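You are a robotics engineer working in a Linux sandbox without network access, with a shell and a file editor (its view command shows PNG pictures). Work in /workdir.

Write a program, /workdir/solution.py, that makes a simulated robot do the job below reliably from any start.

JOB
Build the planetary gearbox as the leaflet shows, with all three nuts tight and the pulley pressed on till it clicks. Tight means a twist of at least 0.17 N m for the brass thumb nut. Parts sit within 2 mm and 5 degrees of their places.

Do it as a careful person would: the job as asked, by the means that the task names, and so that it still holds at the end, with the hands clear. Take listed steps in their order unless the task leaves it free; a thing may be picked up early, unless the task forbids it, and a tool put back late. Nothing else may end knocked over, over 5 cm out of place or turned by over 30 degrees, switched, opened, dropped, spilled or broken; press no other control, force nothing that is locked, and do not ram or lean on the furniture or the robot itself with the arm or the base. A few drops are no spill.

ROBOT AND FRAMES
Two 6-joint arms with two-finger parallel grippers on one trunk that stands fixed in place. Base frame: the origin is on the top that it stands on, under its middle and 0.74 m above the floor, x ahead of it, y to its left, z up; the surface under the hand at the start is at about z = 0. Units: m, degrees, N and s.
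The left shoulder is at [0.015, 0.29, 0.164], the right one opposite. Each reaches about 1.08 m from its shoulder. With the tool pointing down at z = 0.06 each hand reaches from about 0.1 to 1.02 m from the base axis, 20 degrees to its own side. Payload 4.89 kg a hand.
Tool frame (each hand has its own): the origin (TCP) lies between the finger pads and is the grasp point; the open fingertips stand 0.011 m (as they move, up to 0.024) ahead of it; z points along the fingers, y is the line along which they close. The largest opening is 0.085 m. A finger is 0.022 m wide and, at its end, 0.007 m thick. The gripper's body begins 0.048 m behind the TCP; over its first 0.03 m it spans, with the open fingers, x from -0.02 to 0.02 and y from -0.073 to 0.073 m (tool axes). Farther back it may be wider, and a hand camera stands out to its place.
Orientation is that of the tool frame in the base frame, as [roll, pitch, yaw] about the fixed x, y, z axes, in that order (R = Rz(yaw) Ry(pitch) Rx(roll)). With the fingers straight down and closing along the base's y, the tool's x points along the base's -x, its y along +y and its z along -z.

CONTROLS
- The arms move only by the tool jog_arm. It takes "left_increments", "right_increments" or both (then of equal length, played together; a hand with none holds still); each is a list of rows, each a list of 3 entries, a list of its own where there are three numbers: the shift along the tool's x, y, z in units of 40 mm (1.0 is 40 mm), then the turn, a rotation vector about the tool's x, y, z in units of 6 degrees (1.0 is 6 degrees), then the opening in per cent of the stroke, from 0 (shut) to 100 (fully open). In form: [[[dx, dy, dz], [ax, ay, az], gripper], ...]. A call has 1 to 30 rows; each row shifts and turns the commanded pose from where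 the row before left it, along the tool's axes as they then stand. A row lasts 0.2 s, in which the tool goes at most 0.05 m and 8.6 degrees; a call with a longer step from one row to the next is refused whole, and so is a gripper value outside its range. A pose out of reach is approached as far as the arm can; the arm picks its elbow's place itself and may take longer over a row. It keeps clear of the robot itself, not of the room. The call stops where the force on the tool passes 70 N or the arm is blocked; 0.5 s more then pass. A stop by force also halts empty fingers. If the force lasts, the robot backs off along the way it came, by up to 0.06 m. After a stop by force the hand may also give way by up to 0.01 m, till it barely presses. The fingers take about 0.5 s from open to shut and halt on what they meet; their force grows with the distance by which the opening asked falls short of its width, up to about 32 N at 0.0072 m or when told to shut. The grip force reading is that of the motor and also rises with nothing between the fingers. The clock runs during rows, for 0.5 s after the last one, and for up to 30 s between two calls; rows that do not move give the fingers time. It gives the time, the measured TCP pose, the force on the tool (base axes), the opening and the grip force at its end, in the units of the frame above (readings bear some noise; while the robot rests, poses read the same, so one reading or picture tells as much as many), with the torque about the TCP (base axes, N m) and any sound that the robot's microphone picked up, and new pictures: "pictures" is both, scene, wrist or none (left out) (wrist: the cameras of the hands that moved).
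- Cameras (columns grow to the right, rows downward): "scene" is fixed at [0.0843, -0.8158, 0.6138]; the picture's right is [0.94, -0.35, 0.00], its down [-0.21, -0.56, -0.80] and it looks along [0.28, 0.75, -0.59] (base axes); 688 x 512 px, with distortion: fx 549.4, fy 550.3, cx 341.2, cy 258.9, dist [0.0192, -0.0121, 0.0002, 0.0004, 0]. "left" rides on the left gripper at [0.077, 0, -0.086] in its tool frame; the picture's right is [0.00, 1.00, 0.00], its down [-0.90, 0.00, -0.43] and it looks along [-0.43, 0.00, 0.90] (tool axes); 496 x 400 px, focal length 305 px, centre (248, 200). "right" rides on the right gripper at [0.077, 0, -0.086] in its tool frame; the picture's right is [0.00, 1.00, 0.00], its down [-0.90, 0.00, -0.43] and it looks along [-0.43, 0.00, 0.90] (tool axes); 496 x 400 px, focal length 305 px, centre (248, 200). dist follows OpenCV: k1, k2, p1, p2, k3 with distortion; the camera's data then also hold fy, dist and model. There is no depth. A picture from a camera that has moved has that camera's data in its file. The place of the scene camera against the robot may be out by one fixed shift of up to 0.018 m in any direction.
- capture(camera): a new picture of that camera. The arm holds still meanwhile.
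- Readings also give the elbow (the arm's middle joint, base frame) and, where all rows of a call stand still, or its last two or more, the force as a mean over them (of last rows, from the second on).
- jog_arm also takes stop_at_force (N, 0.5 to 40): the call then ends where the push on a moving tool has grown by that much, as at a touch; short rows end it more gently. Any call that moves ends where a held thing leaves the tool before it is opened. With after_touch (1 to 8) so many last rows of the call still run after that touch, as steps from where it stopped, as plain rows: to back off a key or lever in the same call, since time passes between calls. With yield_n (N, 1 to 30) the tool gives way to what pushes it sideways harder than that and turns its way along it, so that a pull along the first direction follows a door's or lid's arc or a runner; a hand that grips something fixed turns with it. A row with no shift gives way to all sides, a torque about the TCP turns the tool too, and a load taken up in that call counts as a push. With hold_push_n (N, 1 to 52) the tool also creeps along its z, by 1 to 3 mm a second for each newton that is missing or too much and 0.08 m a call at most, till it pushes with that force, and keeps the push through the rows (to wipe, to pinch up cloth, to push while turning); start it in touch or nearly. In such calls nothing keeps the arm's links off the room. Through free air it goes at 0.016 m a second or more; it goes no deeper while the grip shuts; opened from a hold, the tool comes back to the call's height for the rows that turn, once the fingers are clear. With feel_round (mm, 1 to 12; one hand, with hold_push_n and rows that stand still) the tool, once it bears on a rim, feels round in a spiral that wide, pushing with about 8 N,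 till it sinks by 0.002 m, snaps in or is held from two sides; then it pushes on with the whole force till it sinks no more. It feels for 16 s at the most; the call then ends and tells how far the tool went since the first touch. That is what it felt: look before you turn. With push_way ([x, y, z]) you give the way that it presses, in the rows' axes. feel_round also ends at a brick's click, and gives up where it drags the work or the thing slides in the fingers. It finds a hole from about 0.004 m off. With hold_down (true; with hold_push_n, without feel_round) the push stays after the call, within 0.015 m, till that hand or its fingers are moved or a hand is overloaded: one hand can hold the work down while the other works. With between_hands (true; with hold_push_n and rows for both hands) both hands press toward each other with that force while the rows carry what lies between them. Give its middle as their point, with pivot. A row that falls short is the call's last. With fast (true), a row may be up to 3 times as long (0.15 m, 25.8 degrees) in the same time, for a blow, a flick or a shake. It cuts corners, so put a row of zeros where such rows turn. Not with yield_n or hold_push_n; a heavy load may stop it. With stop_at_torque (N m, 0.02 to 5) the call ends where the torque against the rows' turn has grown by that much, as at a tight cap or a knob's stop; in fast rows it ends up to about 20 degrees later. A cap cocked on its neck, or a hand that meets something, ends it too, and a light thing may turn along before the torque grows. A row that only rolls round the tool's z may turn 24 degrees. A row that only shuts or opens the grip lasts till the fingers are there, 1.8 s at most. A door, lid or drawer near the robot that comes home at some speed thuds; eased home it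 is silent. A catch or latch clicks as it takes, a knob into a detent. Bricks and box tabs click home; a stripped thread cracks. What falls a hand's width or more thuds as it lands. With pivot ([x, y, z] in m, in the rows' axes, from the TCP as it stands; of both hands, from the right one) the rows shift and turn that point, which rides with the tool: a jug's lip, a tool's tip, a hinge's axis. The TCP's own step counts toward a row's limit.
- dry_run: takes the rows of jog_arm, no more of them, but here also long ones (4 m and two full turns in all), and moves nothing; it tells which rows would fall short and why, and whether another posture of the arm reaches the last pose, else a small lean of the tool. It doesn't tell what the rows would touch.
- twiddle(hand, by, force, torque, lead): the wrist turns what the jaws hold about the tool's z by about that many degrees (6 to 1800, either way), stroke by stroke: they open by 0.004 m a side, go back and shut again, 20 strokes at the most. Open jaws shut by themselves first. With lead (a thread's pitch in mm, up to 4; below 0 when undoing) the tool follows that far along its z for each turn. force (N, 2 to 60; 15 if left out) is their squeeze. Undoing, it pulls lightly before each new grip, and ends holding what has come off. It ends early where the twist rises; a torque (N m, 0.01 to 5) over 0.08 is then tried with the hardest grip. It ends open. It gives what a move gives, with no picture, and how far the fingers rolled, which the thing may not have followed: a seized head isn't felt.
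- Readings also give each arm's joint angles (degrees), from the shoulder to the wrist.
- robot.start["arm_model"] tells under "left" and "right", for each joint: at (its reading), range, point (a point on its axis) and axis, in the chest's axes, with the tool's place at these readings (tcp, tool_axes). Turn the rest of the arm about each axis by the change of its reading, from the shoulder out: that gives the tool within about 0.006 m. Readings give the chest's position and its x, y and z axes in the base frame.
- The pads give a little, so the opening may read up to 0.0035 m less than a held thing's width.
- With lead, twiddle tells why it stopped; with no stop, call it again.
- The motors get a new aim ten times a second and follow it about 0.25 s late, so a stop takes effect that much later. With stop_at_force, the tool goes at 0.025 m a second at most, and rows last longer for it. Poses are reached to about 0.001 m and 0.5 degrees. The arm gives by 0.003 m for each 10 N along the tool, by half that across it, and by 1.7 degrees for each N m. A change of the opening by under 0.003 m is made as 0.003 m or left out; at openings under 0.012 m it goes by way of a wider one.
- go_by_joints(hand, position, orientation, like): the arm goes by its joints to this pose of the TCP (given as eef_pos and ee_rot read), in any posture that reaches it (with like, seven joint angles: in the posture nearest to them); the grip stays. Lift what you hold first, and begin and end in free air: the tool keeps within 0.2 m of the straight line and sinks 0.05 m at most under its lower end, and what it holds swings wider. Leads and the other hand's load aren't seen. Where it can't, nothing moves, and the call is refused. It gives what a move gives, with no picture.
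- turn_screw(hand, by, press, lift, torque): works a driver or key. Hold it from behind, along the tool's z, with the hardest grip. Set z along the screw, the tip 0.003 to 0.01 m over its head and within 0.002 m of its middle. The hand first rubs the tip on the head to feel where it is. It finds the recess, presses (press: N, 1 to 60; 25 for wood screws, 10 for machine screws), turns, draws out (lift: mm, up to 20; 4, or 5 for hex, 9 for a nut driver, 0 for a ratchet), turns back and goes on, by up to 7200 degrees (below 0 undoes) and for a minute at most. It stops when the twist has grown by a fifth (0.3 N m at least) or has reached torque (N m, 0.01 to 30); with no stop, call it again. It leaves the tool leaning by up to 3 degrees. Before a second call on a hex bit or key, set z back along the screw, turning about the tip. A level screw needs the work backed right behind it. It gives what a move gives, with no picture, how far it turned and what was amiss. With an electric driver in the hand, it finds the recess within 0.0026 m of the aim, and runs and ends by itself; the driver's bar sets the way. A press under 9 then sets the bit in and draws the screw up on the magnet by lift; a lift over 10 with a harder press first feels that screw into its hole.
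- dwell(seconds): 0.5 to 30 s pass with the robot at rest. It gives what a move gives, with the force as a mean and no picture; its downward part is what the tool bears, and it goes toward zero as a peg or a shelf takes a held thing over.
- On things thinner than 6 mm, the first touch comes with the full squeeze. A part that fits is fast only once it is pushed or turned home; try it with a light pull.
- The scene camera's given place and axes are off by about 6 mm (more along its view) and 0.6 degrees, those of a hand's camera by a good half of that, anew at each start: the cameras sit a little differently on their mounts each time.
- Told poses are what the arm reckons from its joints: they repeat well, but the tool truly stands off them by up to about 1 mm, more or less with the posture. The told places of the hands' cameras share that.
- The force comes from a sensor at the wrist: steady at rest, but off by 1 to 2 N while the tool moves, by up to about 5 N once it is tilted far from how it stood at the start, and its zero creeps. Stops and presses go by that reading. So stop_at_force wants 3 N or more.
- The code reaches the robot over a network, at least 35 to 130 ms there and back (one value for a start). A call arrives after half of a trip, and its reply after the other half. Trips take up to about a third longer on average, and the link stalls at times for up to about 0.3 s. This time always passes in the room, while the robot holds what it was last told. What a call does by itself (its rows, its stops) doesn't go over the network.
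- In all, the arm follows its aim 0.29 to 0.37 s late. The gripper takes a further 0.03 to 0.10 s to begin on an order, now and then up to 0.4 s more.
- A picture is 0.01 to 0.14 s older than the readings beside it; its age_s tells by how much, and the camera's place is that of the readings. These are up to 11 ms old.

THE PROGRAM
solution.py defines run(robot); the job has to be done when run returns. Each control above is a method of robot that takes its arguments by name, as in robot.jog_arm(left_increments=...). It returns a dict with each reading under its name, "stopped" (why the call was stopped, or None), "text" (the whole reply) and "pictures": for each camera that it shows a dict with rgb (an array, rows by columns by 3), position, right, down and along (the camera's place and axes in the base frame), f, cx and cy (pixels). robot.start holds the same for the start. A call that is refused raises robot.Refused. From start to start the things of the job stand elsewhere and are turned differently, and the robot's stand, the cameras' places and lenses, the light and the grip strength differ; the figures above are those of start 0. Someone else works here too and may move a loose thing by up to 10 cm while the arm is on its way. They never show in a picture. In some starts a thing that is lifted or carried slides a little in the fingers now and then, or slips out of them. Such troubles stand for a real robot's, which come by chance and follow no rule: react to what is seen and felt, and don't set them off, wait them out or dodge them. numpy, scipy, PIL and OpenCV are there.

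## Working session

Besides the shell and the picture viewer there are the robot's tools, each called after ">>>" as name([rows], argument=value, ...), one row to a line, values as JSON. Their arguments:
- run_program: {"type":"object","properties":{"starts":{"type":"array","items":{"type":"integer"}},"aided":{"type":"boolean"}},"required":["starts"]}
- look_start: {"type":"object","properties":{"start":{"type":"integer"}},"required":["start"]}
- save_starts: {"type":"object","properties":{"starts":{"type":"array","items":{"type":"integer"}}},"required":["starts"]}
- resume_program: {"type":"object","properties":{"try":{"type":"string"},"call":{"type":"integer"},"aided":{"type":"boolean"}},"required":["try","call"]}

Start 0 reads:
time_s: 0.0
left_eef_pos: [0.5511, 0.1087, 0.3153]
left_ee_rot: [-180.0, 0.0, -179.9]
left_wrist_force: [0.0, 0.0, 0.0]
left_wrist_torque: [0.0, 0.0, 0.0]
left_grip_width: 0.0853
left_grasp_force: 0.1
left_joint angles: [19.1, 10.1, 0.0, 83.6, 93.6, 90.0, 19.1]
left_elbow: [0.128, 0.3891, 0.5821]
right_eef_pos: [0.4979, -0.2582, 0.2883]
right_ee_rot: [180.0, 0.0, 180.0]
right_wrist_force: [0.0, 0.0, 0.0]
right_wrist_torque: [0.0, 0.0, 0.0]
right_grip_width: 0.0853
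right_grasp_force: 0.0
right_joint angles: [3.6, -5.5, 0.0, 103.8, 98.3, 90.0, 3.6]
right_elbow: [0.0188, -0.4157, 0.5872]
chest position: [-0.0001, -0.0001, 0.164]
chest axes: [[1.0, 0.0, 0.0], [0.0, 1.0, 0.0], [0.0, 0.0, 1.0]]
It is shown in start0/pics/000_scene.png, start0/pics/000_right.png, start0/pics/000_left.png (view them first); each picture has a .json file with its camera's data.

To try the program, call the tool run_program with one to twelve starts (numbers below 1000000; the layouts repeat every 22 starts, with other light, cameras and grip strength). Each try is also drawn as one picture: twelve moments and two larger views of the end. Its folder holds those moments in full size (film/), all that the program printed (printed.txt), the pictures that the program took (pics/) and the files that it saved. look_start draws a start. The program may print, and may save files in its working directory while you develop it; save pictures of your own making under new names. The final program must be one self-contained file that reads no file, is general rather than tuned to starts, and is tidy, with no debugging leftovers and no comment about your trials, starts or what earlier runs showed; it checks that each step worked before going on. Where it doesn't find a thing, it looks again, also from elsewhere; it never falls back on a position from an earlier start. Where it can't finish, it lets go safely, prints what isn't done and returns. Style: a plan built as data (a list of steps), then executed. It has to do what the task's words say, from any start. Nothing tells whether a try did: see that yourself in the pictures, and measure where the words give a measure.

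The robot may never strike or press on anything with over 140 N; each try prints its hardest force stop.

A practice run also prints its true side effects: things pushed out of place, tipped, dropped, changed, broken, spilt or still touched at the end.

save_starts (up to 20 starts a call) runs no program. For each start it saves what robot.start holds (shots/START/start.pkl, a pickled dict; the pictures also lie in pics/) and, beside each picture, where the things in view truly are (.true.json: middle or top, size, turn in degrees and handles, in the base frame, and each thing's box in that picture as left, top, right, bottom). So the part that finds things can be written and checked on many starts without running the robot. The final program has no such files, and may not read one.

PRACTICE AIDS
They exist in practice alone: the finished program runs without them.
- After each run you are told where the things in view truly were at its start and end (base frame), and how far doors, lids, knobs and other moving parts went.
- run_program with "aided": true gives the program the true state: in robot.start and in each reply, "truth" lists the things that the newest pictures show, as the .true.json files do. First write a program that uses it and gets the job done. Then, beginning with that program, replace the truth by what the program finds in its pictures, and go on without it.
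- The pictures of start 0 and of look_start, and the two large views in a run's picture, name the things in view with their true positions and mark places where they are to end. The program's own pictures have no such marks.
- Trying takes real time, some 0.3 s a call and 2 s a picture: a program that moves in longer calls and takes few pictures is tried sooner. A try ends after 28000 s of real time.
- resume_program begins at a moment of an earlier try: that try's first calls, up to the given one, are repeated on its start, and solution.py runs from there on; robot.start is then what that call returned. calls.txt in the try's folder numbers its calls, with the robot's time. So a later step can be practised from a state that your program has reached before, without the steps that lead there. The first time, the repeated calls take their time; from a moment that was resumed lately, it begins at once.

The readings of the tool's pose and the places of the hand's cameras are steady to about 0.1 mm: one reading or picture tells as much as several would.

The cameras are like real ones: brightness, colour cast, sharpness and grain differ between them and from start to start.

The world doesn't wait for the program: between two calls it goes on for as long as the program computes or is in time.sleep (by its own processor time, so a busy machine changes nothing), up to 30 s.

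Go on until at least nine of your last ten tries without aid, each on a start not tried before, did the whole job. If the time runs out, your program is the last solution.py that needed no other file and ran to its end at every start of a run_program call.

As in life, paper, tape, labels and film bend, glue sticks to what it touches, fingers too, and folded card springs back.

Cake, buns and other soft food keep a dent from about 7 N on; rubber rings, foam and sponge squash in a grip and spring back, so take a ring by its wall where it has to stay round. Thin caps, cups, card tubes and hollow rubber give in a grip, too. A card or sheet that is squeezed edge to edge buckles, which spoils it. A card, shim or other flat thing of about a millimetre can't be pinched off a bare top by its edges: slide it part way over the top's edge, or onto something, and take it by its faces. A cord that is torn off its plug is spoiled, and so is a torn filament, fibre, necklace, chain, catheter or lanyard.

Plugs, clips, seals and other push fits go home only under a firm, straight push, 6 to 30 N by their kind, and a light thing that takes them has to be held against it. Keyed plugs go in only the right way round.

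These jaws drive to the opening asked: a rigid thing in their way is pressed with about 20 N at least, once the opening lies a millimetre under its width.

```bash
cd /workdir; ls -laR . | head -50; cat start0/pics/*.json; nproc; free -g; python3 -c "import cv2, numpy, scipy; print(cv2.__version__, numpy.__version__, scipy.__version__)"
```

```text
.:
total 16
drwxr-xr-x  4 agent agent 4096 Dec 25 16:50 .
drwxr-xr-x 22 root  root  4096 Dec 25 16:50 ..
drwxr-xr-x  2 agent agent 4096 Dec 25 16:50 pics
drwxr-xr-x  3 agent agent 4096 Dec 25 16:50 start0

./pics:
total 8
drwxr-xr-x 2 agent agent 4096 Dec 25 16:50 .
drwxr-xr-x 4 agent agent 4096 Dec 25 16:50 ..

./start0:
total 12
drwxr-xr-x 3 agent agent 4096 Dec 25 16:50 .
drwxr-xr-x 4 agent agent 4096 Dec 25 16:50 ..
drwxr-xr-x 2 agent agent 4096 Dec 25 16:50 pics

./start0/pics:
total 1088
drwxr-xr-x 2 agent agent   4096 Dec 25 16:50 .
drwxr-xr-x 3 agent agent   4096 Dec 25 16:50 ..
-rw-r--r-- 1 agent agent    197 Jan  1  1970 000_left.json
-rw-r--r-- 1 agent agent 289137 Jan  1  1970 000_left.png
-rw-r--r-- 1 agent agent    198 Jan  1  1970 000_right.json
-rw-r--r-- 1 agent agent 252373 Jan  1  1970 000_right.png
-rw-r--r-- 1 agent agent    276 Jan  1  1970 000_scene.json
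-rw-r--r-- 1 agent agent 546711 Jan  1  1970 000_scene.png
{"position": [0.4727, 0.1091, 0.4011], "right": [-0.0002, 1.0, -0.0007], "down": [0.9028, 0.0005, 0.4299], "along": [0.4299, -0.0006, -0.9028], "f": 304.9, "cx": 248.0, "cy": 200.0, "age_s": 0.049}{"position": [0.4219, -0.2577, 0.3729], "right": [0.0009, 1.0, -0.0009], "down": [0.9029, -0.0005, 0.4299], "along": [0.4299, -0.0012, -0.9029], "f": 304.9, "cx": 248.0, "cy": 200.0, "age_s": 0.045}{"position": [0.0843, -0.8158, 0.6138], "right": [0.9382, -0.346, 0.0], "down": [-0.2055, -0.5572, -0.8045], "along": [0.2784, 0.7548, -0.5939], "f": 549.4, "cx": 341.2, "cy": 258.9, "fy": 550.3, "dist": [0.0192, -0.0121, 0.0002, 0.0004, 0], "model": "radial", "age_s": 0.032}2
               total        used        free      shared  buff/cache   available
Mem:               3           0           3           0           0           3
Swap:              0           0           0
4.12.0 2.3.5 1.16.1
```

View /workdir/start0/pics/000_scene.png

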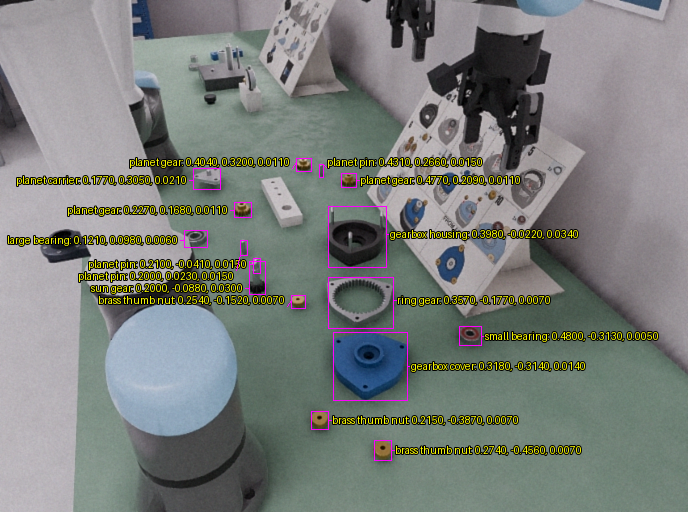

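View /workdir/start0/pics/000_right.png

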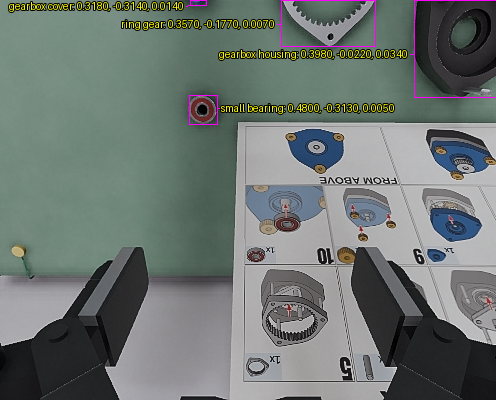

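View /workdir/start0/pics/000_left.png

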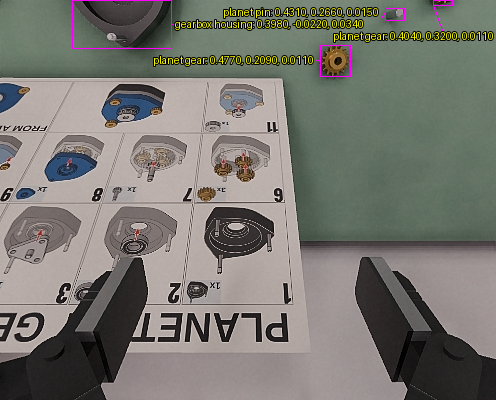

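>>> save_starts(starts=[0,1,2,3,4,5,6,7,8,9,10])

```text
shots/0: start.pkl, pics/000_scene.true.json, pics/000_right.true.json, pics/000_left.true.json
shots/1: start.pkl, pics/000_scene.true.json, pics/000_right.true.json, pics/000_left.true.json
shots/2: start.pkl, pics/000_scene.true.json, pics/000_right.true.json, pics/000_left.true.json
shots/3: start.pkl, pics/000_scene.true.json, pics/000_right.true.json, pics/000_left.true.json
shots/4: start.pkl, pics/000_scene.true.json, pics/000_right.true.json, pics/000_left.true.json
shots/5: start.pkl, pics/000_scene.true.json, pics/000_right.true.json, pics/000_left.true.json
shots/6: start.pkl, pics/000_scene.true.json, pics/000_right.true.json, pics/000_left.true.json
shots/7: start.pkl, pics/000_scene.true.json, pics/000_right.true.json, pics/000_left.true.json
shots/8: start.pkl, pics/000_scene.true.json, pics/000_right.true.json, pics/000_left.true.json
shots/9: start.pkl, pics/000_scene.true.json, pics/000_right.true.json, pics/000_left.true.json
shots/10: start.pkl, pics/000_scene.true.json, pics/000_right.true.json, pics/000_left.true.json
```

>>> look_start(start=1)

```text
time_s: 0.0
left_eef_pos: [0.5484, 0.1195, 0.2984]
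left_ee_rot: [179.9, 0.0, 179.9]
left_wrist_force: [0.0, 0.0, 0.0]
left_wrist_torque: [0.0, 0.0, 0.0]
left_grip_width: 0.0853
left_grasp_force: 0.0
left_joint angles: [18.1, 9.3, 0.0, 87.0, 96.3, 90.1, 18.1]
left_elbow: [0.1231, 0.3919, 0.583]
right_eef_pos: [0.6042, -0.342, 0.2435]
right_ee_rot: [-180.0, 0.1, -179.8]
right_wrist_force: [0.0, 0.0, 0.0]
right_wrist_torque: [0.0, 0.0, 0.0]
right_grip_width: 0.0853
right_grasp_force: 0.0
right_joint angles: [-6.0, 7.3, 0.0, 97.6, 104.9, 90.0, -6.1]
right_elbow: [0.1141, -0.419, 0.5861]
chest position: [0.0, 0.0, 0.164]
chest axes: [[1.0, 0.0004, 0.0], [-0.0004, 1.0, 0.0], [0.0, 0.0, 1.0]]
pictures: runs/002_start1/pics/000_scene.png, runs/002_start1/pics/000_right.png, runs/002_start1/pics/000_left.png
```

```bash
cd /workdir; ls -R shots/0 runs; cat shots/0/pics/000_scene.true.json; echo; python3 -c "
import pickle
d=pickle.load(open('shots/0/start.pkl','rb'))
for k,v in d.items():
    if k=='pictures':
        for c,p in v.items(): print(c,{a:(b if a!='rgb' else b.shape) for a,b in p.items()})
    else: print(k,v)
"
```

```text
runs:
002_start1

runs/002_start1:
pics

runs/002_start1/pics:
000_left.json
000_left.png
000_right.json
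000_right.png
000_scene.json
000_scene.png

shots/0:
pics
start.pkl

shots/0/pics:
000_left.json
000_left.png
000_left.true.json
000_right.json
000_right.png
000_right.true.json
000_scene.json
000_scene.png
000_scene.true.json
{"time_s": 0.0, "things": [{"name": "gearbox housing", "centre": [0.398, -0.022, 0.034], "size": [0.111, 0.113, 0.069], "yaw": 30.0, "tilt": 0, "foot_top_z": [0.0, 0.069], "box": [328, 206, 386, 267]}, {"name": "large bearing", "centre": [0.121, 0.098, 0.006], "size": [0.042, 0.042, 0.012], "yaw": 155.0, "tilt": 0, "foot_top_z": [0.0, 0.012], "box": [184, 230, 207, 247]}, {"name": "planet carrier", "centre": [0.177, 0.305, 0.021], "size": [0.065, 0.058, 0.042], "yaw": -98.0, "tilt": 0, "foot_top_z": [0.0, 0.042], "box": [193, 168, 220, 189]}, {"name": "planet pin", "centre": [0.21, -0.041, 0.015], "size": [0.008, 0.008, 0.03], "yaw": 167.0, "tilt": 0, "foot_top_z": [0.0, 0.03], "box": [253, 258, 260, 273]}, {"name": "planet gear", "centre": [0.477, 0.209, 0.011], "size": [0.033, 0.033, 0.022], "yaw": -79.0, "tilt": 0, "foot_top_z": [0.0, 0.022], "box": [341, 173, 356, 187]}, {"name": "planet pin", "centre": [0.431, 0.266, 0.015], "size": [0.008, 0.008, 0.03], "yaw": 112.0, "tilt": 0, "foot_top_z": [0.0, 0.03], "box": [319, 164, 323, 177]}, {"name": "planet gear", "centre": [0.404, 0.32, 0.011], "size": [0.033, 0.033, 0.022], "yaw": -21.0, "tilt": 0, "foot_top_z": [0.0, 0.022], "box": [296, 158, 311, 171]}, {"name": "planet pin", "centre": [0.2, 0.023, 0.015], "size": [0.008, 0.008, 0.03], "yaw": -6.0, "tilt": 0, "foot_top_z": [0.0, 0.03], "box": [240, 240, 247, 255]}, {"name": "planet gear", "centre": [0.227, 0.168, 0.011], "size": [0.033, 0.033, 0.022], "yaw": 109.0, "tilt": 0, "foot_top_z": [0.0, 0.022], "box": [234, 202, 251, 217]}, {"name": "ring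 gear", "centre": [0.357, -0.177, 0.007], "size": [0.111, 0.113, 0.014], "yaw": -84.0, "tilt": 0, "foot_top_z": [0.0, 0.014], "box": [328, 277, 393, 328]}, {"name": "sun gear", "centre": [0.2, -0.088, 0.03], "size": [0.027, 0.027, 0.059], "yaw": -136.0, "tilt": 0, "foot_top_z": [0.0, 0.059], "box": [249, 261, 265, 294]}, {"name": "gearbox cover", "centre": [0.318, -0.314, 0.014], "size": [0.111, 0.113, 0.028], "yaw": -87.0, "tilt": 0, "foot_top_z": [0.0, 0.028], "box": [333, 332, 407, 400]}, {"name": "small bearing", "centre": [0.48, -0.313, 0.005], "size": [0.032, 0.032, 0.01], "yaw": -20.0, "tilt": 0, "foot_top_z": [0.0, 0.01], "box": [459, 326, 481, 345]}, {"name": "brass thumb nut", "centre": [0.215, -0.387, 0.007], "size": [0.022, 0.022, 0.014], "yaw": -3.0, "tilt": 0, "foot_top_z": [0.0, 0.014], "box": [311, 411, 328, 429]}, {"name": "brass thumb nut", "centre": [0.274, -0.456, 0.007], "size": [0.022, 0.022, 0.014], "yaw": -38.0, "tilt": 0, "foot_top_z": [0.0, 0.014], "box": [374, 440, 391, 460]}, {"name": "brass thumb nut", "centre": [0.254, -0.152, 0.007], "size": [0.022, 0.022, 0.014], "yaw": 53.0, "tilt": 0, "foot_top_z": [0.0, 0.014], "box": [291, 295, 305, 308]}]}
stopped None
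text time_s: 0.0
left_eef_pos: [0.5511, 0.1087, 0.3153]
left_ee_rot: [-180.0, 0.0, -179.9]
left_wrist_force: [0.0, 0.0, 0.0]
left_wrist_torque: [0.0, 0.0, 0.0]
left_grip_width: 0.0853
left_grasp_force: 0.1
left_joint angles: [19.1, 10.1, 0.0, 83.6, 93.6, 90.0, 19.1]
left_elbow: [0.128, 0.3891, 0.5821]
right_eef_pos: [0.4979, -0.2582, 0.2883]
right_ee_rot: [180.0, 0.0, 180.0]
right_wrist_force: [0.0, 0.0, 0.0]
right_wrist_torque: [0.0, 0.0, 0.0]
right_grip_width: 0.0853
right_grasp_force: 0.0
right_joint angles: [3.6, -5.5, 0.0, 103.8, 98.3, 90.0, 3.6]
right_elbow: [0.0188, -0.4157, 0.5872]
chest position: [-0.0001, -0.0001, 0.164]
chest axes: [[1.0, 0.0, 0.0], [0.0, 1.0, 0.0], [0.0, 0.0, 1.0]]
time_s 0.0
left_eef_pos [0.5511, 0.1087, 0.3153]
left_ee_rot [-180.0, 0.0, -179.9]
left_wrist_force [0.0, 0.0, 0.0]
left_wrist_torque [0.0, 0.0, 0.0]
left_grip_width 0.0853
left_grasp_force 0.1
left_joint angles [19.1, 10.1, 0.0, 83.6, 93.6, 90.0, 19.1]
left_elbow [0.128, 0.3891, 0.5821]
right_eef_pos [0.4979, -0.2582, 0.2883]
right_ee_rot [180.0, 0.0, 180.0]
right_wrist_force [0.0, 0.0, 0.0]
right_wrist_torque [0.0, 0.0, 0.0]
right_grip_width 0.0853
right_grasp_force 0.0
right_joint angles [3.6, -5.5, 0.0, 103.8, 98.3, 90.0, 3.6]
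right_elbow [0.0188, -0.4157, 0.5872]
chest position [-0.0001, -0.0001, 0.164]
chest axes [[1.0, 0.0, 0.0], [0.0, 1.0, 0.0], [0.0, 0.0, 1.0]]
scene {'position': array([ 0.0843, -0.8158,  0.6138]), 'right': array([ 0.9382, -0.346 ,  0.    ]), 'down': array([-0.2055, -0.5572, -0.8045]), 'along': array([ 0.2784,  0.7548, -0.5939]), 'f': 549.4, 'cx': 341.2, 'cy': 258.9, 'fy': 550.3, 'dist': array([ 0.0192, -0.0121,  0.0002,  0.0004,  0.    ]), 'model': 'radial', 'age_s': 0.032, 'rgb': (512, 688, 3)}
right {'position': array([ 0.4219, -0.2577,  0.3729]), 'right': array([ 9.e-04,  1.e+00, -9.e-04]), 'down': array([ 9.029e-01, -5.000e-04,  4.299e-01]), 'along': array([ 0.4299, -0.0012, -0.9029]), 'f': 304.9, 'cx': 248.0, 'cy': 200.0, 'age_s': 0.045, 'rgb': (400, 496, 3)}
left {'position': array([0.4727, 0.1091, 0.4011]), 'right': array([-2.e-04,  1.e+00, -7.e-04]), 'down': array([9.028e-01, 5.000e-04, 4.299e-01]), 'along': array([ 4.299e-01, -6.000e-04, -9.028e-01]), 'f': 304.9, 'cx': 248.0, 'cy': 200.0, 'age_s': 0.049, 'rgb': (400, 496, 3)}
arm_model {'left': {'at': [19.06, 10.08, 0.0, 83.57, 93.63, 89.99, 19.13], 'range': [[-170.0, 170.0], [-95.0, 112.0], [0.0, 0.0], [2.0, 164.0], [-66.0, 273.0], [-170.0, 170.0], [-175.0, 175.0]], 'point': [[0.06, 0.42, 0.0], [0.0149, 0.2896, 0.0], [0.0149, 0.2896, 0.0], [0.128, 0.3891, 0.4185], [0.4978, 0.2613, 0.3935], [0.4563, 0.1413, 0.3935], [0.5508, 0.1086, 0.2935]], 'axis': [[0.0, 0.0, -1.0], [0.3266, 0.9452, 0.0], [0.0, 0.0, 0.0], [0.3266, 0.9452, 0.0], [-0.3266, -0.9452, 0.0], [0.9452, -0.3266, -0.0002], [0.0003, 0.0001, 1.0]], 'slides': [False, False, False, False, False, False, False], 'tcp': [0.5507, 0.1086, 0.1515], 'tool_axes': [[-1.0, -0.0012, 0.0003], [-0.0012, 1.0, -0.0001], [-0.0003, -0.0001, -1.0]]}, 'right': {'at': [3.59,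 -5.49, 0.0, 103.84, 98.32, 90.0, 3.6], 'range': [[-170.0, 170.0], [-95.0, 112.0], [0.0, 0.0], [2.0, 164.0], [-66.0, 273.0], [-170.0, 170.0], [-175.0, 175.0]], 'point': [[0.06, -0.42, 0.0], [0.0513, -0.2823, 0.0], [0.0513, -0.2823, 0.0], [0.019, -0.4156, 0.4231], [0.4061, -0.3912, 0.3661], [0.3981, -0.2645, 0.3661], [0.4979, -0.2582, 0.266]], 'axis': [[0.0, 0.0, 1.0], [-0.0627, 0.998, 0.0], [0.0, 0.0, 0.0], [-0.0627, 0.998, 0.0], [0.0627, -0.998, 0.0], [-0.998, -0.0627, 0.0006], [-0.0006, 0.0, -1.0]], 'slides': [False, False, False, False, False, False, False], 'tcp': [0.4978, -0.2582, 0.124], 'tool_axes': [[-1.0, 0.0, 0.0006], [0.0, 1.0, 0.0], [-0.0006, 0.0, -1.0]]}}
```

View /workdir/runs/002_start1/pics/000_scene.png

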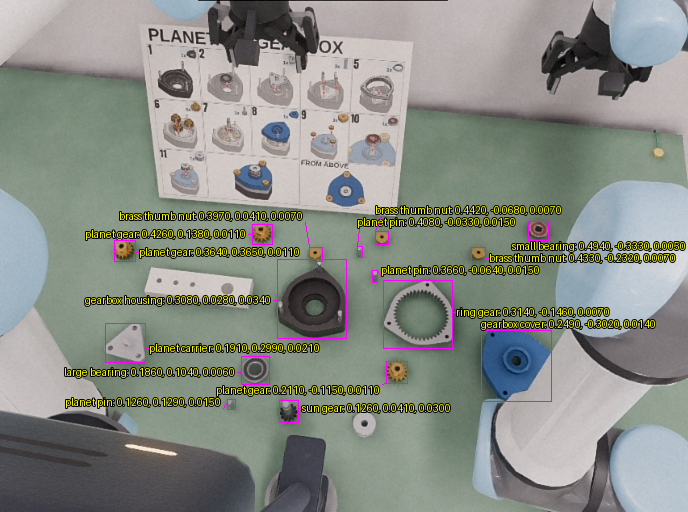

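```bash
cd /workdir; mkdir -p v; cat > montage.py <<'E'
import sys, cv2, numpy as np
def montage(ims, cols, scale=1.0):
    ims=[cv2.resize(i,None,fx=scale,fy=scale,interpolation=cv2.INTER_CUBIC if scale>1 else cv2.INTER_AREA) if scale!=1 else i for i in ims]
    h=max(i.shape[0] for i in ims); w=max(i.shape[1] for i in ims)
    rows=(len(ims)+cols-1)//cols
    out=np.zeros((rows*h,cols*w,3),np.uint8)
    for k,i in enumerate(ims):
        r,c=divmod(k,cols); out[r*h:r*h+i.shape[0],c*w:c*w+i.shape[1]]=i
    return out
if __name__=='__main__':
    out,cols,scale=sys.argv[1],int(sys.argv[2]),float(sys.argv[3])
    cv2.imwrite(out,montage([cv2.imread(f) for f in sys.argv[4:]],cols,scale))
E
python3 montage.py v/a.png 3 1 shots/{2,3,4,5,6,7}/pics/000_scene.png
for s in 0 1 2 3 4 5 6 7 8 9 10; do cat shots/$s/pics/000_scene.json | cut -c1-150; echo; done
python3 - <<'E'
import json,collections
al=collections.defaultdict(list)
for s in range(11):
    seen={}
    for c in ['scene','left','right']:
        for t in json.load(open(f'/workdir/shots/{s}/pics/000_{c}.true.json'))['things']:
            seen[(t['name'],tuple(t['centre']))]=t
    for (n,c),t in seen.items(): al[n].append((s,c,t['size'],t['yaw'],t['tilt']))
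for n,l in al.items():
    print(n,len(l), set(tuple(x[2]) for x in l), set(x[4] for x in l), set(x[1][2] for x in l))
    print('   ',[(x[0],x[1][0],x[1][1]) for x in l])
E
```

```text
{"position": [0.0843, -0.8158, 0.6138], "right": [0.9382, -0.346, 0.0], "down": [-0.2055, -0.5572, -0.8045], "along": [0.2784, 0.7548, -0.5939], "f": 

{"position": [-0.1198, -0.081, 1.0426], "right": [0.1423, -0.9898, 0.0], "down": [-0.8803, -0.1265, -0.4572], "along": [0.4526, 0.065, -0.8893], "f": 

{"position": [0.0927, -0.0744, 1.0392], "right": [-0.0798, -0.9968, 0.0], "down": [-0.9746, 0.078, -0.2101], "along": [0.2094, -0.0168, -0.9777], "f":

{"position": [0.0902, 0.2728, 1.0229], "right": [-0.9458, -0.3247, 0.0], "down": [-0.3024, 0.8811, -0.3637], "along": [0.1181, -0.344, -0.9315], "f": 

{"position": [0.0466, -0.1109, 1.0731], "right": [0.5191, -0.8547, 0.0], "down": [-0.8206, -0.4984, -0.2797], "along": [0.239, 0.1452, -0.9601], "f": 

{"position": [0.0253, -0.0695, 1.0476], "right": [0.1871, -0.9823, 0.0], "down": [-0.9524, -0.1814, -0.245], "along": [0.2406, 0.0458, -0.9695], "f": 

{"position": [-0.0744, -0.2619, 1.0977], "right": [0.7523, -0.6589, 0.0], "down": [-0.6109, -0.6975, -0.3746], "along": [0.2468, 0.2818, -0.9272], "f"

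{"position": [-0.076, 0.0032, 0.8323], "right": [0.0386, -0.9993, 0.0], "down": [-0.8304, -0.0321, -0.5562], "along": [0.5558, 0.0215, -0.831], "f": 3

{"position": [0.0985, -0.8886, 0.6486], "right": [0.9865, -0.164, 0.0], "down": [-0.0886, -0.5329, -0.8415], "along": [0.138, 0.8301, -0.5403], "f": 5

{"position": [0.0472, -0.1975, 1.0997], "right": [0.4085, -0.9128, 0.0], "down": [-0.8663, -0.3877, -0.3151], "along": [0.2876, 0.1287, -0.9491], "f":

{"position": [-0.0238, -0.1625, 1.0682], "right": [0.4715, -0.8819, 0.0], "down": [-0.7865, -0.4205, -0.4524], "along": [0.3989, 0.2133, -0.8918], "f"

gearbox housing 11 {(0.111, 0.113, 0.069)} {0} {0.034}
    [(0, 0.398, -0.022), (1, 0.308, 0.028), (2, 0.301, -0.03), (3, 0.319, -0.041), (4, 0.323, 0.051), (5, 0.328, -0.001), (6, 0.32, -0.018), (7, 0.325, -0.011), (8, 0.113, 0.229), (9, 0.301, -0.033), (10, 0.334, 0.04)]
large bearing 11 {(0.042, 0.042, 0.012)} {0} {0.006}
    [(0, 0.121, 0.098), (1, 0.186, 0.104), (2, 0.202, 0.043), (3, 0.174, 0.192), (4, 0.131, 0.072), (5, 0.189, -0.059), (6, 0.066, 0.227), (7, 0.111, -0.003), (8, 0.232, 0.016), (9, 0.209, 0.078), (10, 0.434, 0.266)]
planet carrier 11 {(0.065, 0.058, 0.042)} {0, 57} {0.021, 0.016}
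    [(0, 0.177, 0.305), (1, 0.191, 0.299), (2, 0.13, 0.128), (3, 0.253, 0.101), (4, 0.459, 0.032), (5, 0.211, 0.352), (6, 0.171, 0.238), (7, 0.168, 0.177), (8, 0.207, 0.103), (9, 0.399, 0.184), (10, 0.231, 0.368)]
planet pin 29 {(0.008, 0.008, 0.03)} {0} {0.015}
    [(0, 0.21, -0.041), (0, 0.431, 0.266), (0, 0.2, 0.023), (1, 0.126, 0.129), (1, 0.408, -0.033), (1, 0.366, -0.064), (2, 0.386, -0.069), (2, 0.404, -0.034), (2, 0.24, 0.268), (3, 0.472, 0.129), (3, 0.473, -0.051), (3, 0.379, 0.292), (4, 0.137, 0.303), (4, 0.259, 0.336), (4, 0.448, 0.132), (5, 0.42, -0.036), (5, 0.385, 0.236), (5, 0.438, 0.309), (6, 0.27, 0.406), (7, 0.262, 0.324), (8, 0.482, 0.235), (8, 0.337, 0.289), (8, 0.113, 0.121), (9, 0.261, 0.156), (9, 0.323, 0.046), (9, 0.438, 0.27), (10, 0.332, 0.13), (10, 0.201, 0.243), (10, 0.378, 0.282)]
planet gear 32 {(0.033, 0.033, 0.022)} {0} {0.011}
    [(0, 0.477, 0.209), (0, 0.404, 0.32), (0, 0.227, 0.168), (1, 0.211, -0.115), (1, 0.426, 0.138), (1, 0.364, 0.365), (2, 0.459, 0.012), (2, 0.395, 0.133), (2, 0.399, 0.255), (3, 0.496, 0.275), (3, 0.372, 0.357), (3, 0.211, 0.34), (4, 0.225, 0.009), (4, 0.379, -0.052), (4, 0.438, 0.194), (5, 0.379, 0.339), (5, 0.381, 0.191), (5, 0.143, 0.232), (6, 0.196, 0.348), (6, 0.221, 0.057), (6, 0.369, 0.308), (7, 0.45, 0.041), (7, 0.475, 0.257), (7, 0.118, 0.075), (8, 0.373, 0.09), (8, 0.373, 0.196), (8, 0.372, -0.067), (9, 0.303, 0.305), (9, 0.185, -0.048), (9, 0.419, 0.021), (10, 0.276, -0.058), (10, 0.45, 0.363)]
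ring gear 11 {(0.111, 0.113, 0.014)} {0} {0.007}
    [(0, 0.357, -0.177), (1, 0.314, -0.146), (2, 0.346, -0.173), (3, 0.364, -0.215), (4, 0.355, -0.161), (5, 0.126, 0.123), (6, 0.1, -0.107), (7, 0.355, -0.189), (8, 0.112, -0.106), (9, 0.325, -0.164), (10, 0.162, 0.115)]
sun gear 10 {(0.027, 0.027, 0.059)} {0} {0.03}
    [(0, 0.2, -0.088), (1, 0.126, 0.041), (2, 0.101, -0.092), (3, 0.379, 0.06), (5, 0.055, -0.184), (6, 0.228, 0.132), (7, 0.138, -0.08), (8, 0.465, -0.09), (9, 0.245, -0.297), (10, 0.5, -0.308)]
gearbox cover 10 {(0.111, 0.113, 0.028)} {0} {0.014}
    [(0, 0.318, -0.314), (1, 0.249, -0.302), (2, 0.298, -0.36), (3, 0.29, -0.429), (4, 0.399, -0.342), (5, 0.315, -0.323), (7, 0.331, -0.333), (8, 0.443, -0.403), (9, 0.416, -0.414), (10, 0.23, -0.202)]
small bearing 9 {(0.032, 0.032, 0.01)} {0} {0.005}
    [(0, 0.48, -0.313), (1, 0.494, -0.333), (2, 0.224, -0.136), (3, 0.112, -0.123), (4, 0.149, -0.015), (5, 0.399, -0.136), (7, 0.565, -0.327), (8, 0.237, -0.186), (10, 0.363, -0.096)]
brass thumb nut 31 {(0.022, 0.022, 0.014)} {0} {0.007}
    [(0, 0.215, -0.387), (0, 0.274, -0.456), (0, 0.254, -0.152), (1, 0.397, 0.041), (1, 0.433, -0.232), (1, 0.442, -0.068), (2, 0.169, -0.01), (2, 0.172, -0.297), (2, 0.149, -0.121), (3, 0.383, 0.187), (3, 0.058, -0.263), (3, 0.435, -0.125), (4, 0.125, -0.208), (4, 0.319, -0.053), (4, 0.138, -0.137), (5, 0.343, -0.152), (5, 0.436, 0.074), (5, 0.343, 0.1), (6, 0.332, 0.11), (6, 0.35, 0.222), (7, 0.431, -0.397), (7, 0.465, -0.175), (8, 0.295, -0.017), (8, 0.313, -0.182), (8, 0.312, -0.132), (9, 0.211, -0.12), (9, 0.241, -0.196), (9, 0.298, -0.428), (10, 0.441, 0.11), (10, 0.429, -0.162), (10, 0.486, -0.251)]
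belt pulley 5 {(0.034, 0.034, 0.016)} {0} {0.008}
    [(4, 0.228, -0.098), (6, 0.176, 0.166), (7, 0.208, -0.039), (9, 0.453, -0.143), (10, 0.188, -0.006)]
gearbox leaflet 2 {(0.42, 0.193, 0.265)} {0} {0.133}
    [(6, 0.536, 0.118), (7, 0.61, -0.011)]
shaft rest 2 {(0.17, 0.044, 0.022)} {0} {0.011}
    [(6, 0.26, 0.27), (7, 0.31, 0.17)]
```

View /workdir/v/a.png

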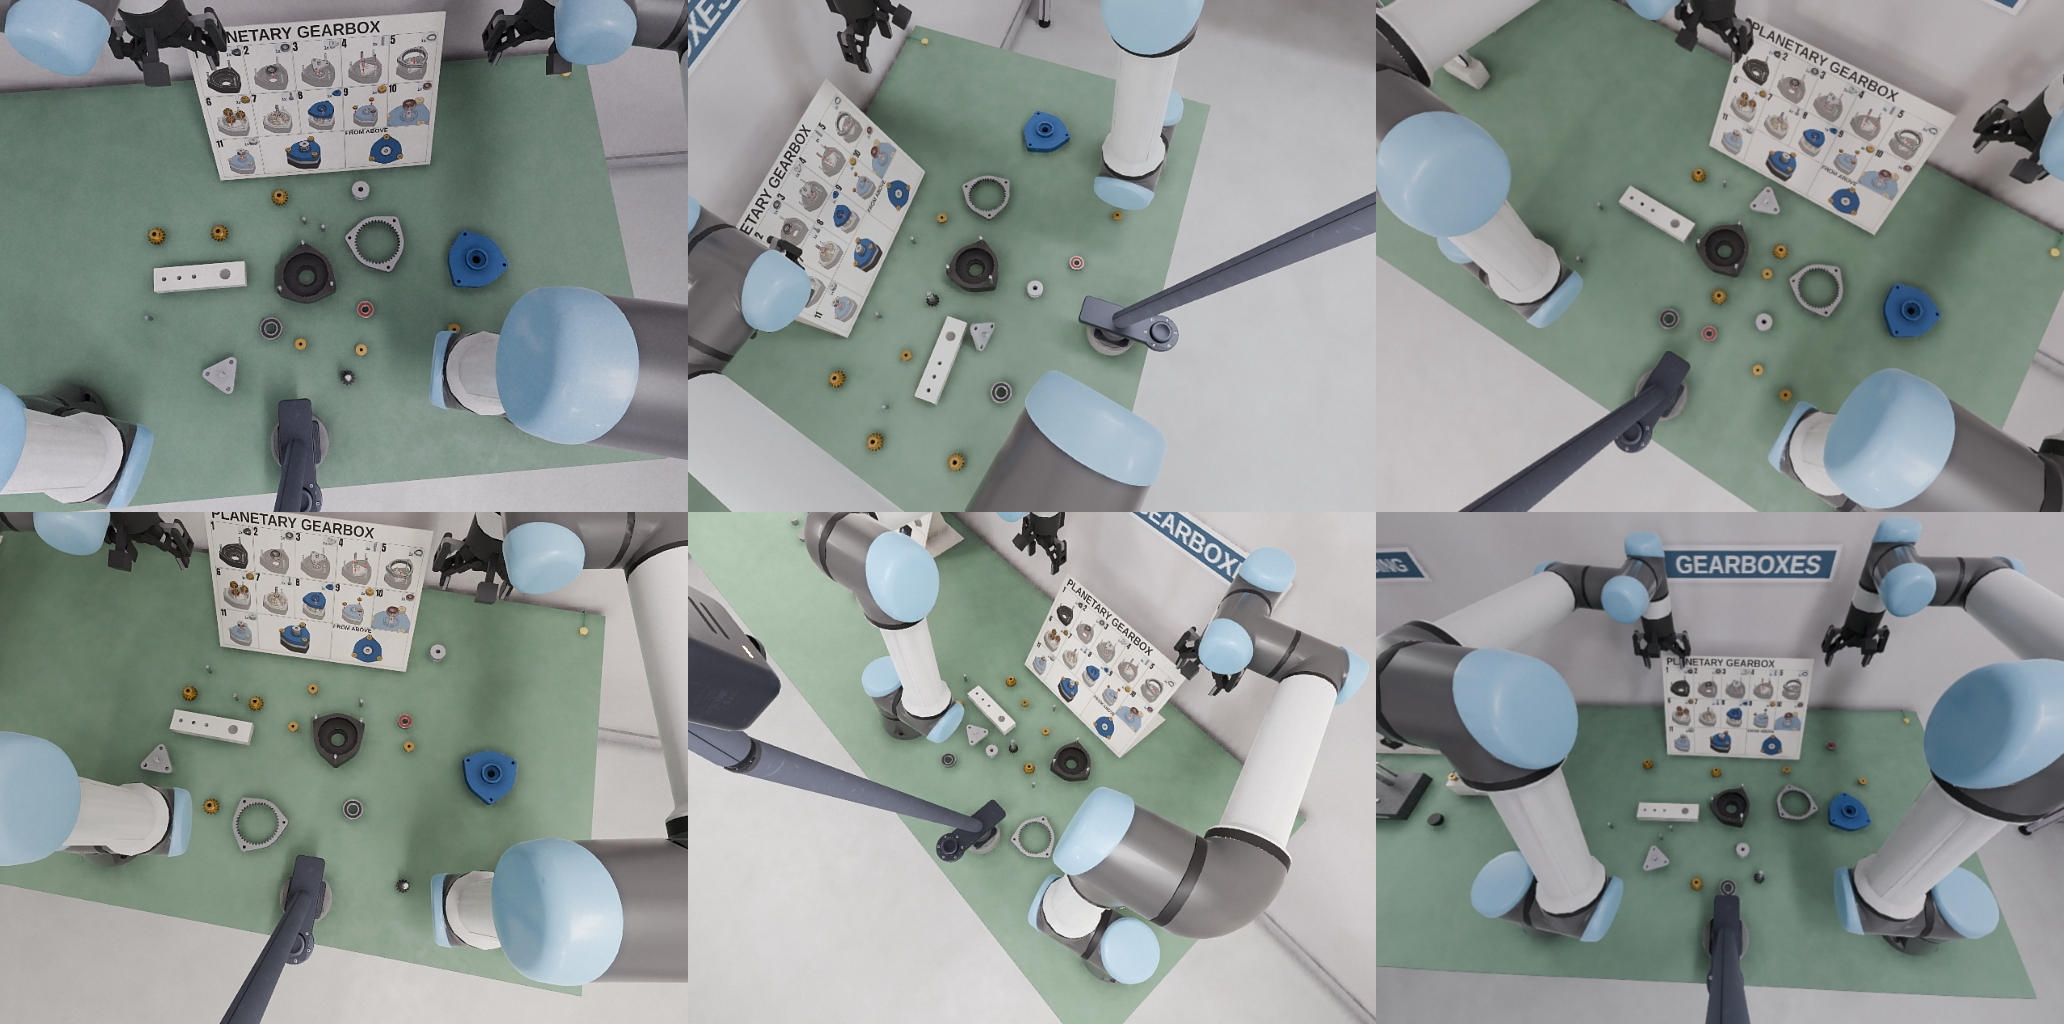

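>>> save_starts(starts=[11,12,13,14,15,16,17,18,19,20,21,22,25])

```text
shots/11: start.pkl, pics/000_scene.true.json, pics/000_right.true.json, pics/000_left.true.json
shots/12: start.pkl, pics/000_scene.true.json, pics/000_right.true.json, pics/000_left.true.json
shots/13: start.pkl, pics/000_scene.true.json, pics/000_right.true.json, pics/000_left.true.json
shots/14: start.pkl, pics/000_scene.true.json, pics/000_right.true.json, pics/000_left.true.json
shots/15: start.pkl, pics/000_scene.true.json, pics/000_right.true.json, pics/000_left.true.json
shots/16: start.pkl, pics/000_scene.true.json, pics/000_right.true.json, pics/000_left.true.json
shots/17: start.pkl, pics/000_scene.true.json, pics/000_right.true.json, pics/000_left.true.json
shots/18: start.pkl, pics/000_scene.true.json, pics/000_right.true.json, pics/000_left.true.json
shots/19: start.pkl, pics/000_scene.true.json, pics/000_right.true.json, pics/000_left.true.json
shots/20: start.pkl, pics/000_scene.true.json, pics/000_right.true.json, pics/000_left.true.json
shots/21: start.pkl, pics/000_scene.true.json, pics/000_right.true.json, pics/000_left.true.json
shots/22: start.pkl, pics/000_scene.true.json, pics/000_right.true.json, pics/000_left.true.json
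shots/25: start.pkl, pics/000_scene.true.json, pics/000_right.true.json, pics/000_left.true.json
```

```bash
cd /workdir; python3 montage.py v/a.png 3 1 shots/{8,9,10,11,12,13}/pics/000_scene.png;  python3 montage.py v/b.png 3 1 shots/{14,15,16,17,18,19,20,21,25}/pics/000_scene.png
python3 - <<'E'
import json,collections,pickle
al=collections.defaultdict(list)
for s in list(range(23))+[25]:
    seen={}
    for c in ['scene','left','right']:
        for t in json.load(open(f'/workdir/shots/{s}/pics/000_{c}.true.json'))['things']:
            seen[(t['name'],tuple(t['centre']))]=t
    for (n,c),t in seen.items(): al[n].append((s,c,t['size'],t['yaw'],t['tilt']))
    d=pickle.load(open(f'/workdir/shots/{s}/start.pkl','rb'))
    print(s,d['left_eef_pos'],d['right_eef_pos'],d['left_elbow'], d['arm_model']['left']['point'][0], d['pictures']['scene']['f'],d['pictures']['left']['f'],d['pictures']['left']['rgb'].shape, 'dist' in d['pictures']['left'])
import numpy as np
for n,l in al.items():
    a=np.array([x[1] for x in l])
    print(n,len(l), set(tuple(x[2]) for x in l), [(x[0],x[4]) for x in l if x[4]], set(x[1][2] for x in l), a.min(0),a.max(0))
    if n in('gearbox housing','gearbox leaflet','shaft rest'): print('   ',[(x[0],x[1][0],x[1][1],x[3]) for x in l])
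E
```

```text
0 [0.5511, 0.1087, 0.3153] [0.4979, -0.2582, 0.2883] [0.128, 0.3891, 0.5821] [0.06, 0.42, 0.0] 549.4 304.9 (400, 496, 3) False
1 [0.5484, 0.1195, 0.2984] [0.6042, -0.342, 0.2435] [0.1231, 0.3919, 0.583] [0.06, 0.42, 0.0] 681.0 304.9 (400, 496, 3) False
2 [0.55, 0.1114, 0.3378] [0.5609, -0.3994, 0.279] [0.1252, 0.39, 0.583] [0.06, 0.42, 0.0] 536.2 304.9 (400, 496, 3) False
3 [0.5276, 0.1906, 0.2696] [0.5996, -0.3058, 0.2844] [0.0769, 0.4091, 0.5891] [0.06, 0.42, 0.0] 485.3 304.9 (400, 496, 3) False
4 [0.5701, 0.2319, 0.2704] [0.5844, -0.2945, 0.3391] [0.1009, 0.4091, 0.5871] [0.06, 0.42, 0.0] 509.5 304.9 (400, 496, 3) False
5 [0.5205, 0.3516, 0.2721] [0.5277, -0.1905, 0.3239] [0.022, 0.4073, 0.587] [0.06, 0.42, 0.0] 499.8 304.9 (400, 496, 3) False
6 [0.5846, 0.4108, 0.2545] [0.547, -0.1221, 0.3288] [0.0871, 0.419, 0.588] [0.06, 0.42, 0.0] 413.1 304.9 (400, 496, 3) False
7 [0.6403, 0.1852, 0.2566] [0.6217, -0.2956, 0.2861] [0.183, 0.392, 0.5702] [0.06, 0.42, 0.0] 311.2 304.9 (400, 496, 3) False
8 [0.4593, 0.3222, 0.3504] [0.5566, -0.0702, 0.3497] [-0.0419, 0.404, 0.5759] [0.06, 0.42, 0.0] 576.3 304.9 (400, 496, 3) False
9 [0.5606, 0.0202, 0.3064] [0.4255, -0.489, 0.2852] [0.178, 0.3529, 0.5672] [0.06, 0.42, 0.0] 676.2 304.9 (400, 496, 3) False
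10 [0.6818, 0.4182, 0.2506] [0.5416, -0.1458, 0.3039] [0.1819, 0.4391, 0.571] [0.06, 0.42, 0.0] 530.3 304.9 (400, 496, 3) False
11 [0.53, 0.1847, 0.3445] [0.6056, -0.319, 0.2533] [0.0751, 0.4101, 0.5889] [0.06, 0.42, 0.0] 549.1 304.9 (400, 496, 3) False
12 [0.5494, 0.1092, 0.2682] [0.6776, -0.3913, 0.2655] [0.1319, 0.388, 0.582] [0.06, 0.42, 0.0] 507.6 304.9 (400, 496, 3) False
13 [0.5542, 0.0898, 0.267] [0.6397, -0.4599, 0.301] [0.145, 0.3801, 0.579] [0.06, 0.42, 0.0] 655.2 304.9 (400, 496, 3) False
14 [0.6193, 0.3241, 0.2708] [0.5938, -0.1455, 0.2762] [0.1262, 0.4181, 0.584] [0.06, 0.42, 0.0] 452.6 304.9 (400, 496, 3) False
15 [0.5536, 0.09, 0.2803] [0.6021, -0.3686, 0.3011] [0.1419, 0.3812, 0.5789] [0.06, 0.42, 0.0] 595.7 304.9 (400, 496, 3) False
16 [0.5403, 0.1514, 0.2946] [0.5863, -0.3539, 0.317] [0.1021, 0.402, 0.587] [0.06, 0.42, 0.0] 531.7 304.9 (400, 496, 3) False
17 [0.5731, 0.3144, 0.3316] [0.5806, -0.2736, 0.307] [0.0752, 0.4141, 0.5892] [0.06, 0.42, 0.0] 575.8 304.9 (400, 496, 3) False
18 [0.5447, 0.2386, 0.3151] [0.6368, -0.3434, 0.3315] [0.0681, 0.412, 0.589] [0.06, 0.42, 0.0] 471.5 304.9 (400, 496, 3) False
19 [0.5396, 0.1541, 0.2754] [0.6234, -0.4831, 0.3375] [0.1028, 0.4009, 0.5872] [0.06, 0.42, 0.0] 582.0 304.9 (400, 496, 3) False
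20 [0.6234, 0.5072, 0.245] [0.5587, -0.0518, 0.2512] [0.1311, 0.4419, 0.5831] [0.06, 0.42, 0.0] 304.8 304.9 (400, 496, 3) False
21 [0.4877, 0.2777, 0.3507] [0.5522, -0.0986, 0.2631] [-0.0021, 0.4141, 0.585] [0.06, 0.42, 0.0] 613.4 304.9 (400, 496, 3) False
22 [0.6032, 0.123, 0.288] [0.6586, -0.4206, 0.2599] [0.1681, 0.381, 0.573] [0.06, 0.42, 0.0] 485.0 304.9 (400, 496, 3) False
25 [0.532, 0.1791, 0.2575] [0.5254, -0.1975, 0.3186] [0.089, 0.407, 0.5879] [0.06, 0.42, 0.0] 580.9 304.9 (400, 496, 3) False
gearbox housing 24 {(0.111, 0.113, 0.069)} [] {0.034} [ 0.113 -0.08   0.034] [0.398 0.229 0.034]
    [(0, 0.398, -0.022, 30.0), (1, 0.308, 0.028, -92.0), (2, 0.301, -0.03, -90.0), (3, 0.319, -0.041, -176.0), (4, 0.323, 0.051, -93.0), (5, 0.328, -0.001, 96.0), (6, 0.32, -0.018, -177.0), (7, 0.325, -0.011, 119.0), (8, 0.113, 0.229, 86.0), (9, 0.301, -0.033, -89.0), (10, 0.334, 0.04, 179.0), (11, 0.271, 0.015, -11.0), (12, 0.241, 0.016, -178.0), (13, 0.181, -0.045, 1.0), (14, 0.298, 0.066, -84.0), (15, 0.178, -0.08, -177.0), (16, 0.398, 0.041, 8.0), (17, 0.259, 0.051, -91.0), (18, 0.311, -0.012, -92.0), (19, 0.245, 0.052, -88.0), (20, 0.269, 0.014, -81.0), (21, 0.279, 0.147, -97.0), (22, 0.398, -0.022, 30.0), (25, 0.319, -0.041, -176.0)]
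large bearing 22 {(0.042, 0.042, 0.012)} [] {0.006} [ 0.066 -0.081  0.006] [0.435 0.287 0.006]
planet carrier 22 {(0.065, 0.058, 0.042)} [(3, 57), (25, 57)] {0.021, 0.016} [0.019 0.022 0.016] [0.459 0.401 0.021]
planet pin 60 {(0.008, 0.008, 0.03)} [] {0.015} [ 0.09  -0.069  0.015] [0.507 0.406 0.015]
planet gear 69 {(0.033, 0.033, 0.022)} [] {0.011} [ 0.055 -0.115  0.011] [0.539 0.379 0.011]
ring gear 24 {(0.111, 0.113, 0.014)} [] {0.007} [ 0.1   -0.215  0.007] [0.394 0.123 0.007]
sun gear 23 {(0.027, 0.027, 0.059)} [] {0.03} [ 0.055 -0.318  0.03 ] [0.5   0.157 0.03 ]
gearbox cover 22 {(0.111, 0.113, 0.028)} [] {0.014} [ 0.193 -0.438  0.014] [ 0.511 -0.151  0.014]
small bearing 22 {(0.032, 0.032, 0.01)} [] {0.005} [ 0.011 -0.335  0.005] [0.565 0.042 0.005]
brass thumb nut 66 {(0.022, 0.022, 0.014)} [] {0.007} [ 0.022 -0.456  0.007] [0.576 0.222 0.007]
belt pulley 13 {(0.034, 0.034, 0.016)} [] {0.008} [ 0.092 -0.195  0.008] [0.453 0.166 0.008]
gearbox leaflet 8 {(0.42, 0.193, 0.265)} [] {0.133} [ 0.536 -0.062  0.133] [0.613 0.123 0.133]
    [(6, 0.536, 0.118, -91.0), (7, 0.61, -0.011, -91.0), (11, 0.571, -0.038, -90.0), (12, 0.602, -0.015, -95.0), (14, 0.613, 0.123, -91.0), (20, 0.562, 0.064, -92.0), (21, 0.538, 0.108, -90.0), (22, 0.592, -0.062, -90.0)]
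shaft rest 5 {(0.17, 0.044, 0.022)} [] {0.011} [0.26  0.17  0.011] [0.31  0.32  0.011]
    [(6, 0.26, 0.27, -90.0), (7, 0.31, 0.17, -90.0), (11, 0.26, 0.22, -90.0), (21, 0.26, 0.32, -90.0), (22, 0.31, 0.17, -90.0)]
dial gauge 1 {(0.056, 0.02, 0.117)} [] {0.065} [0.325 0.786 0.065] [0.325 0.786 0.065]
```

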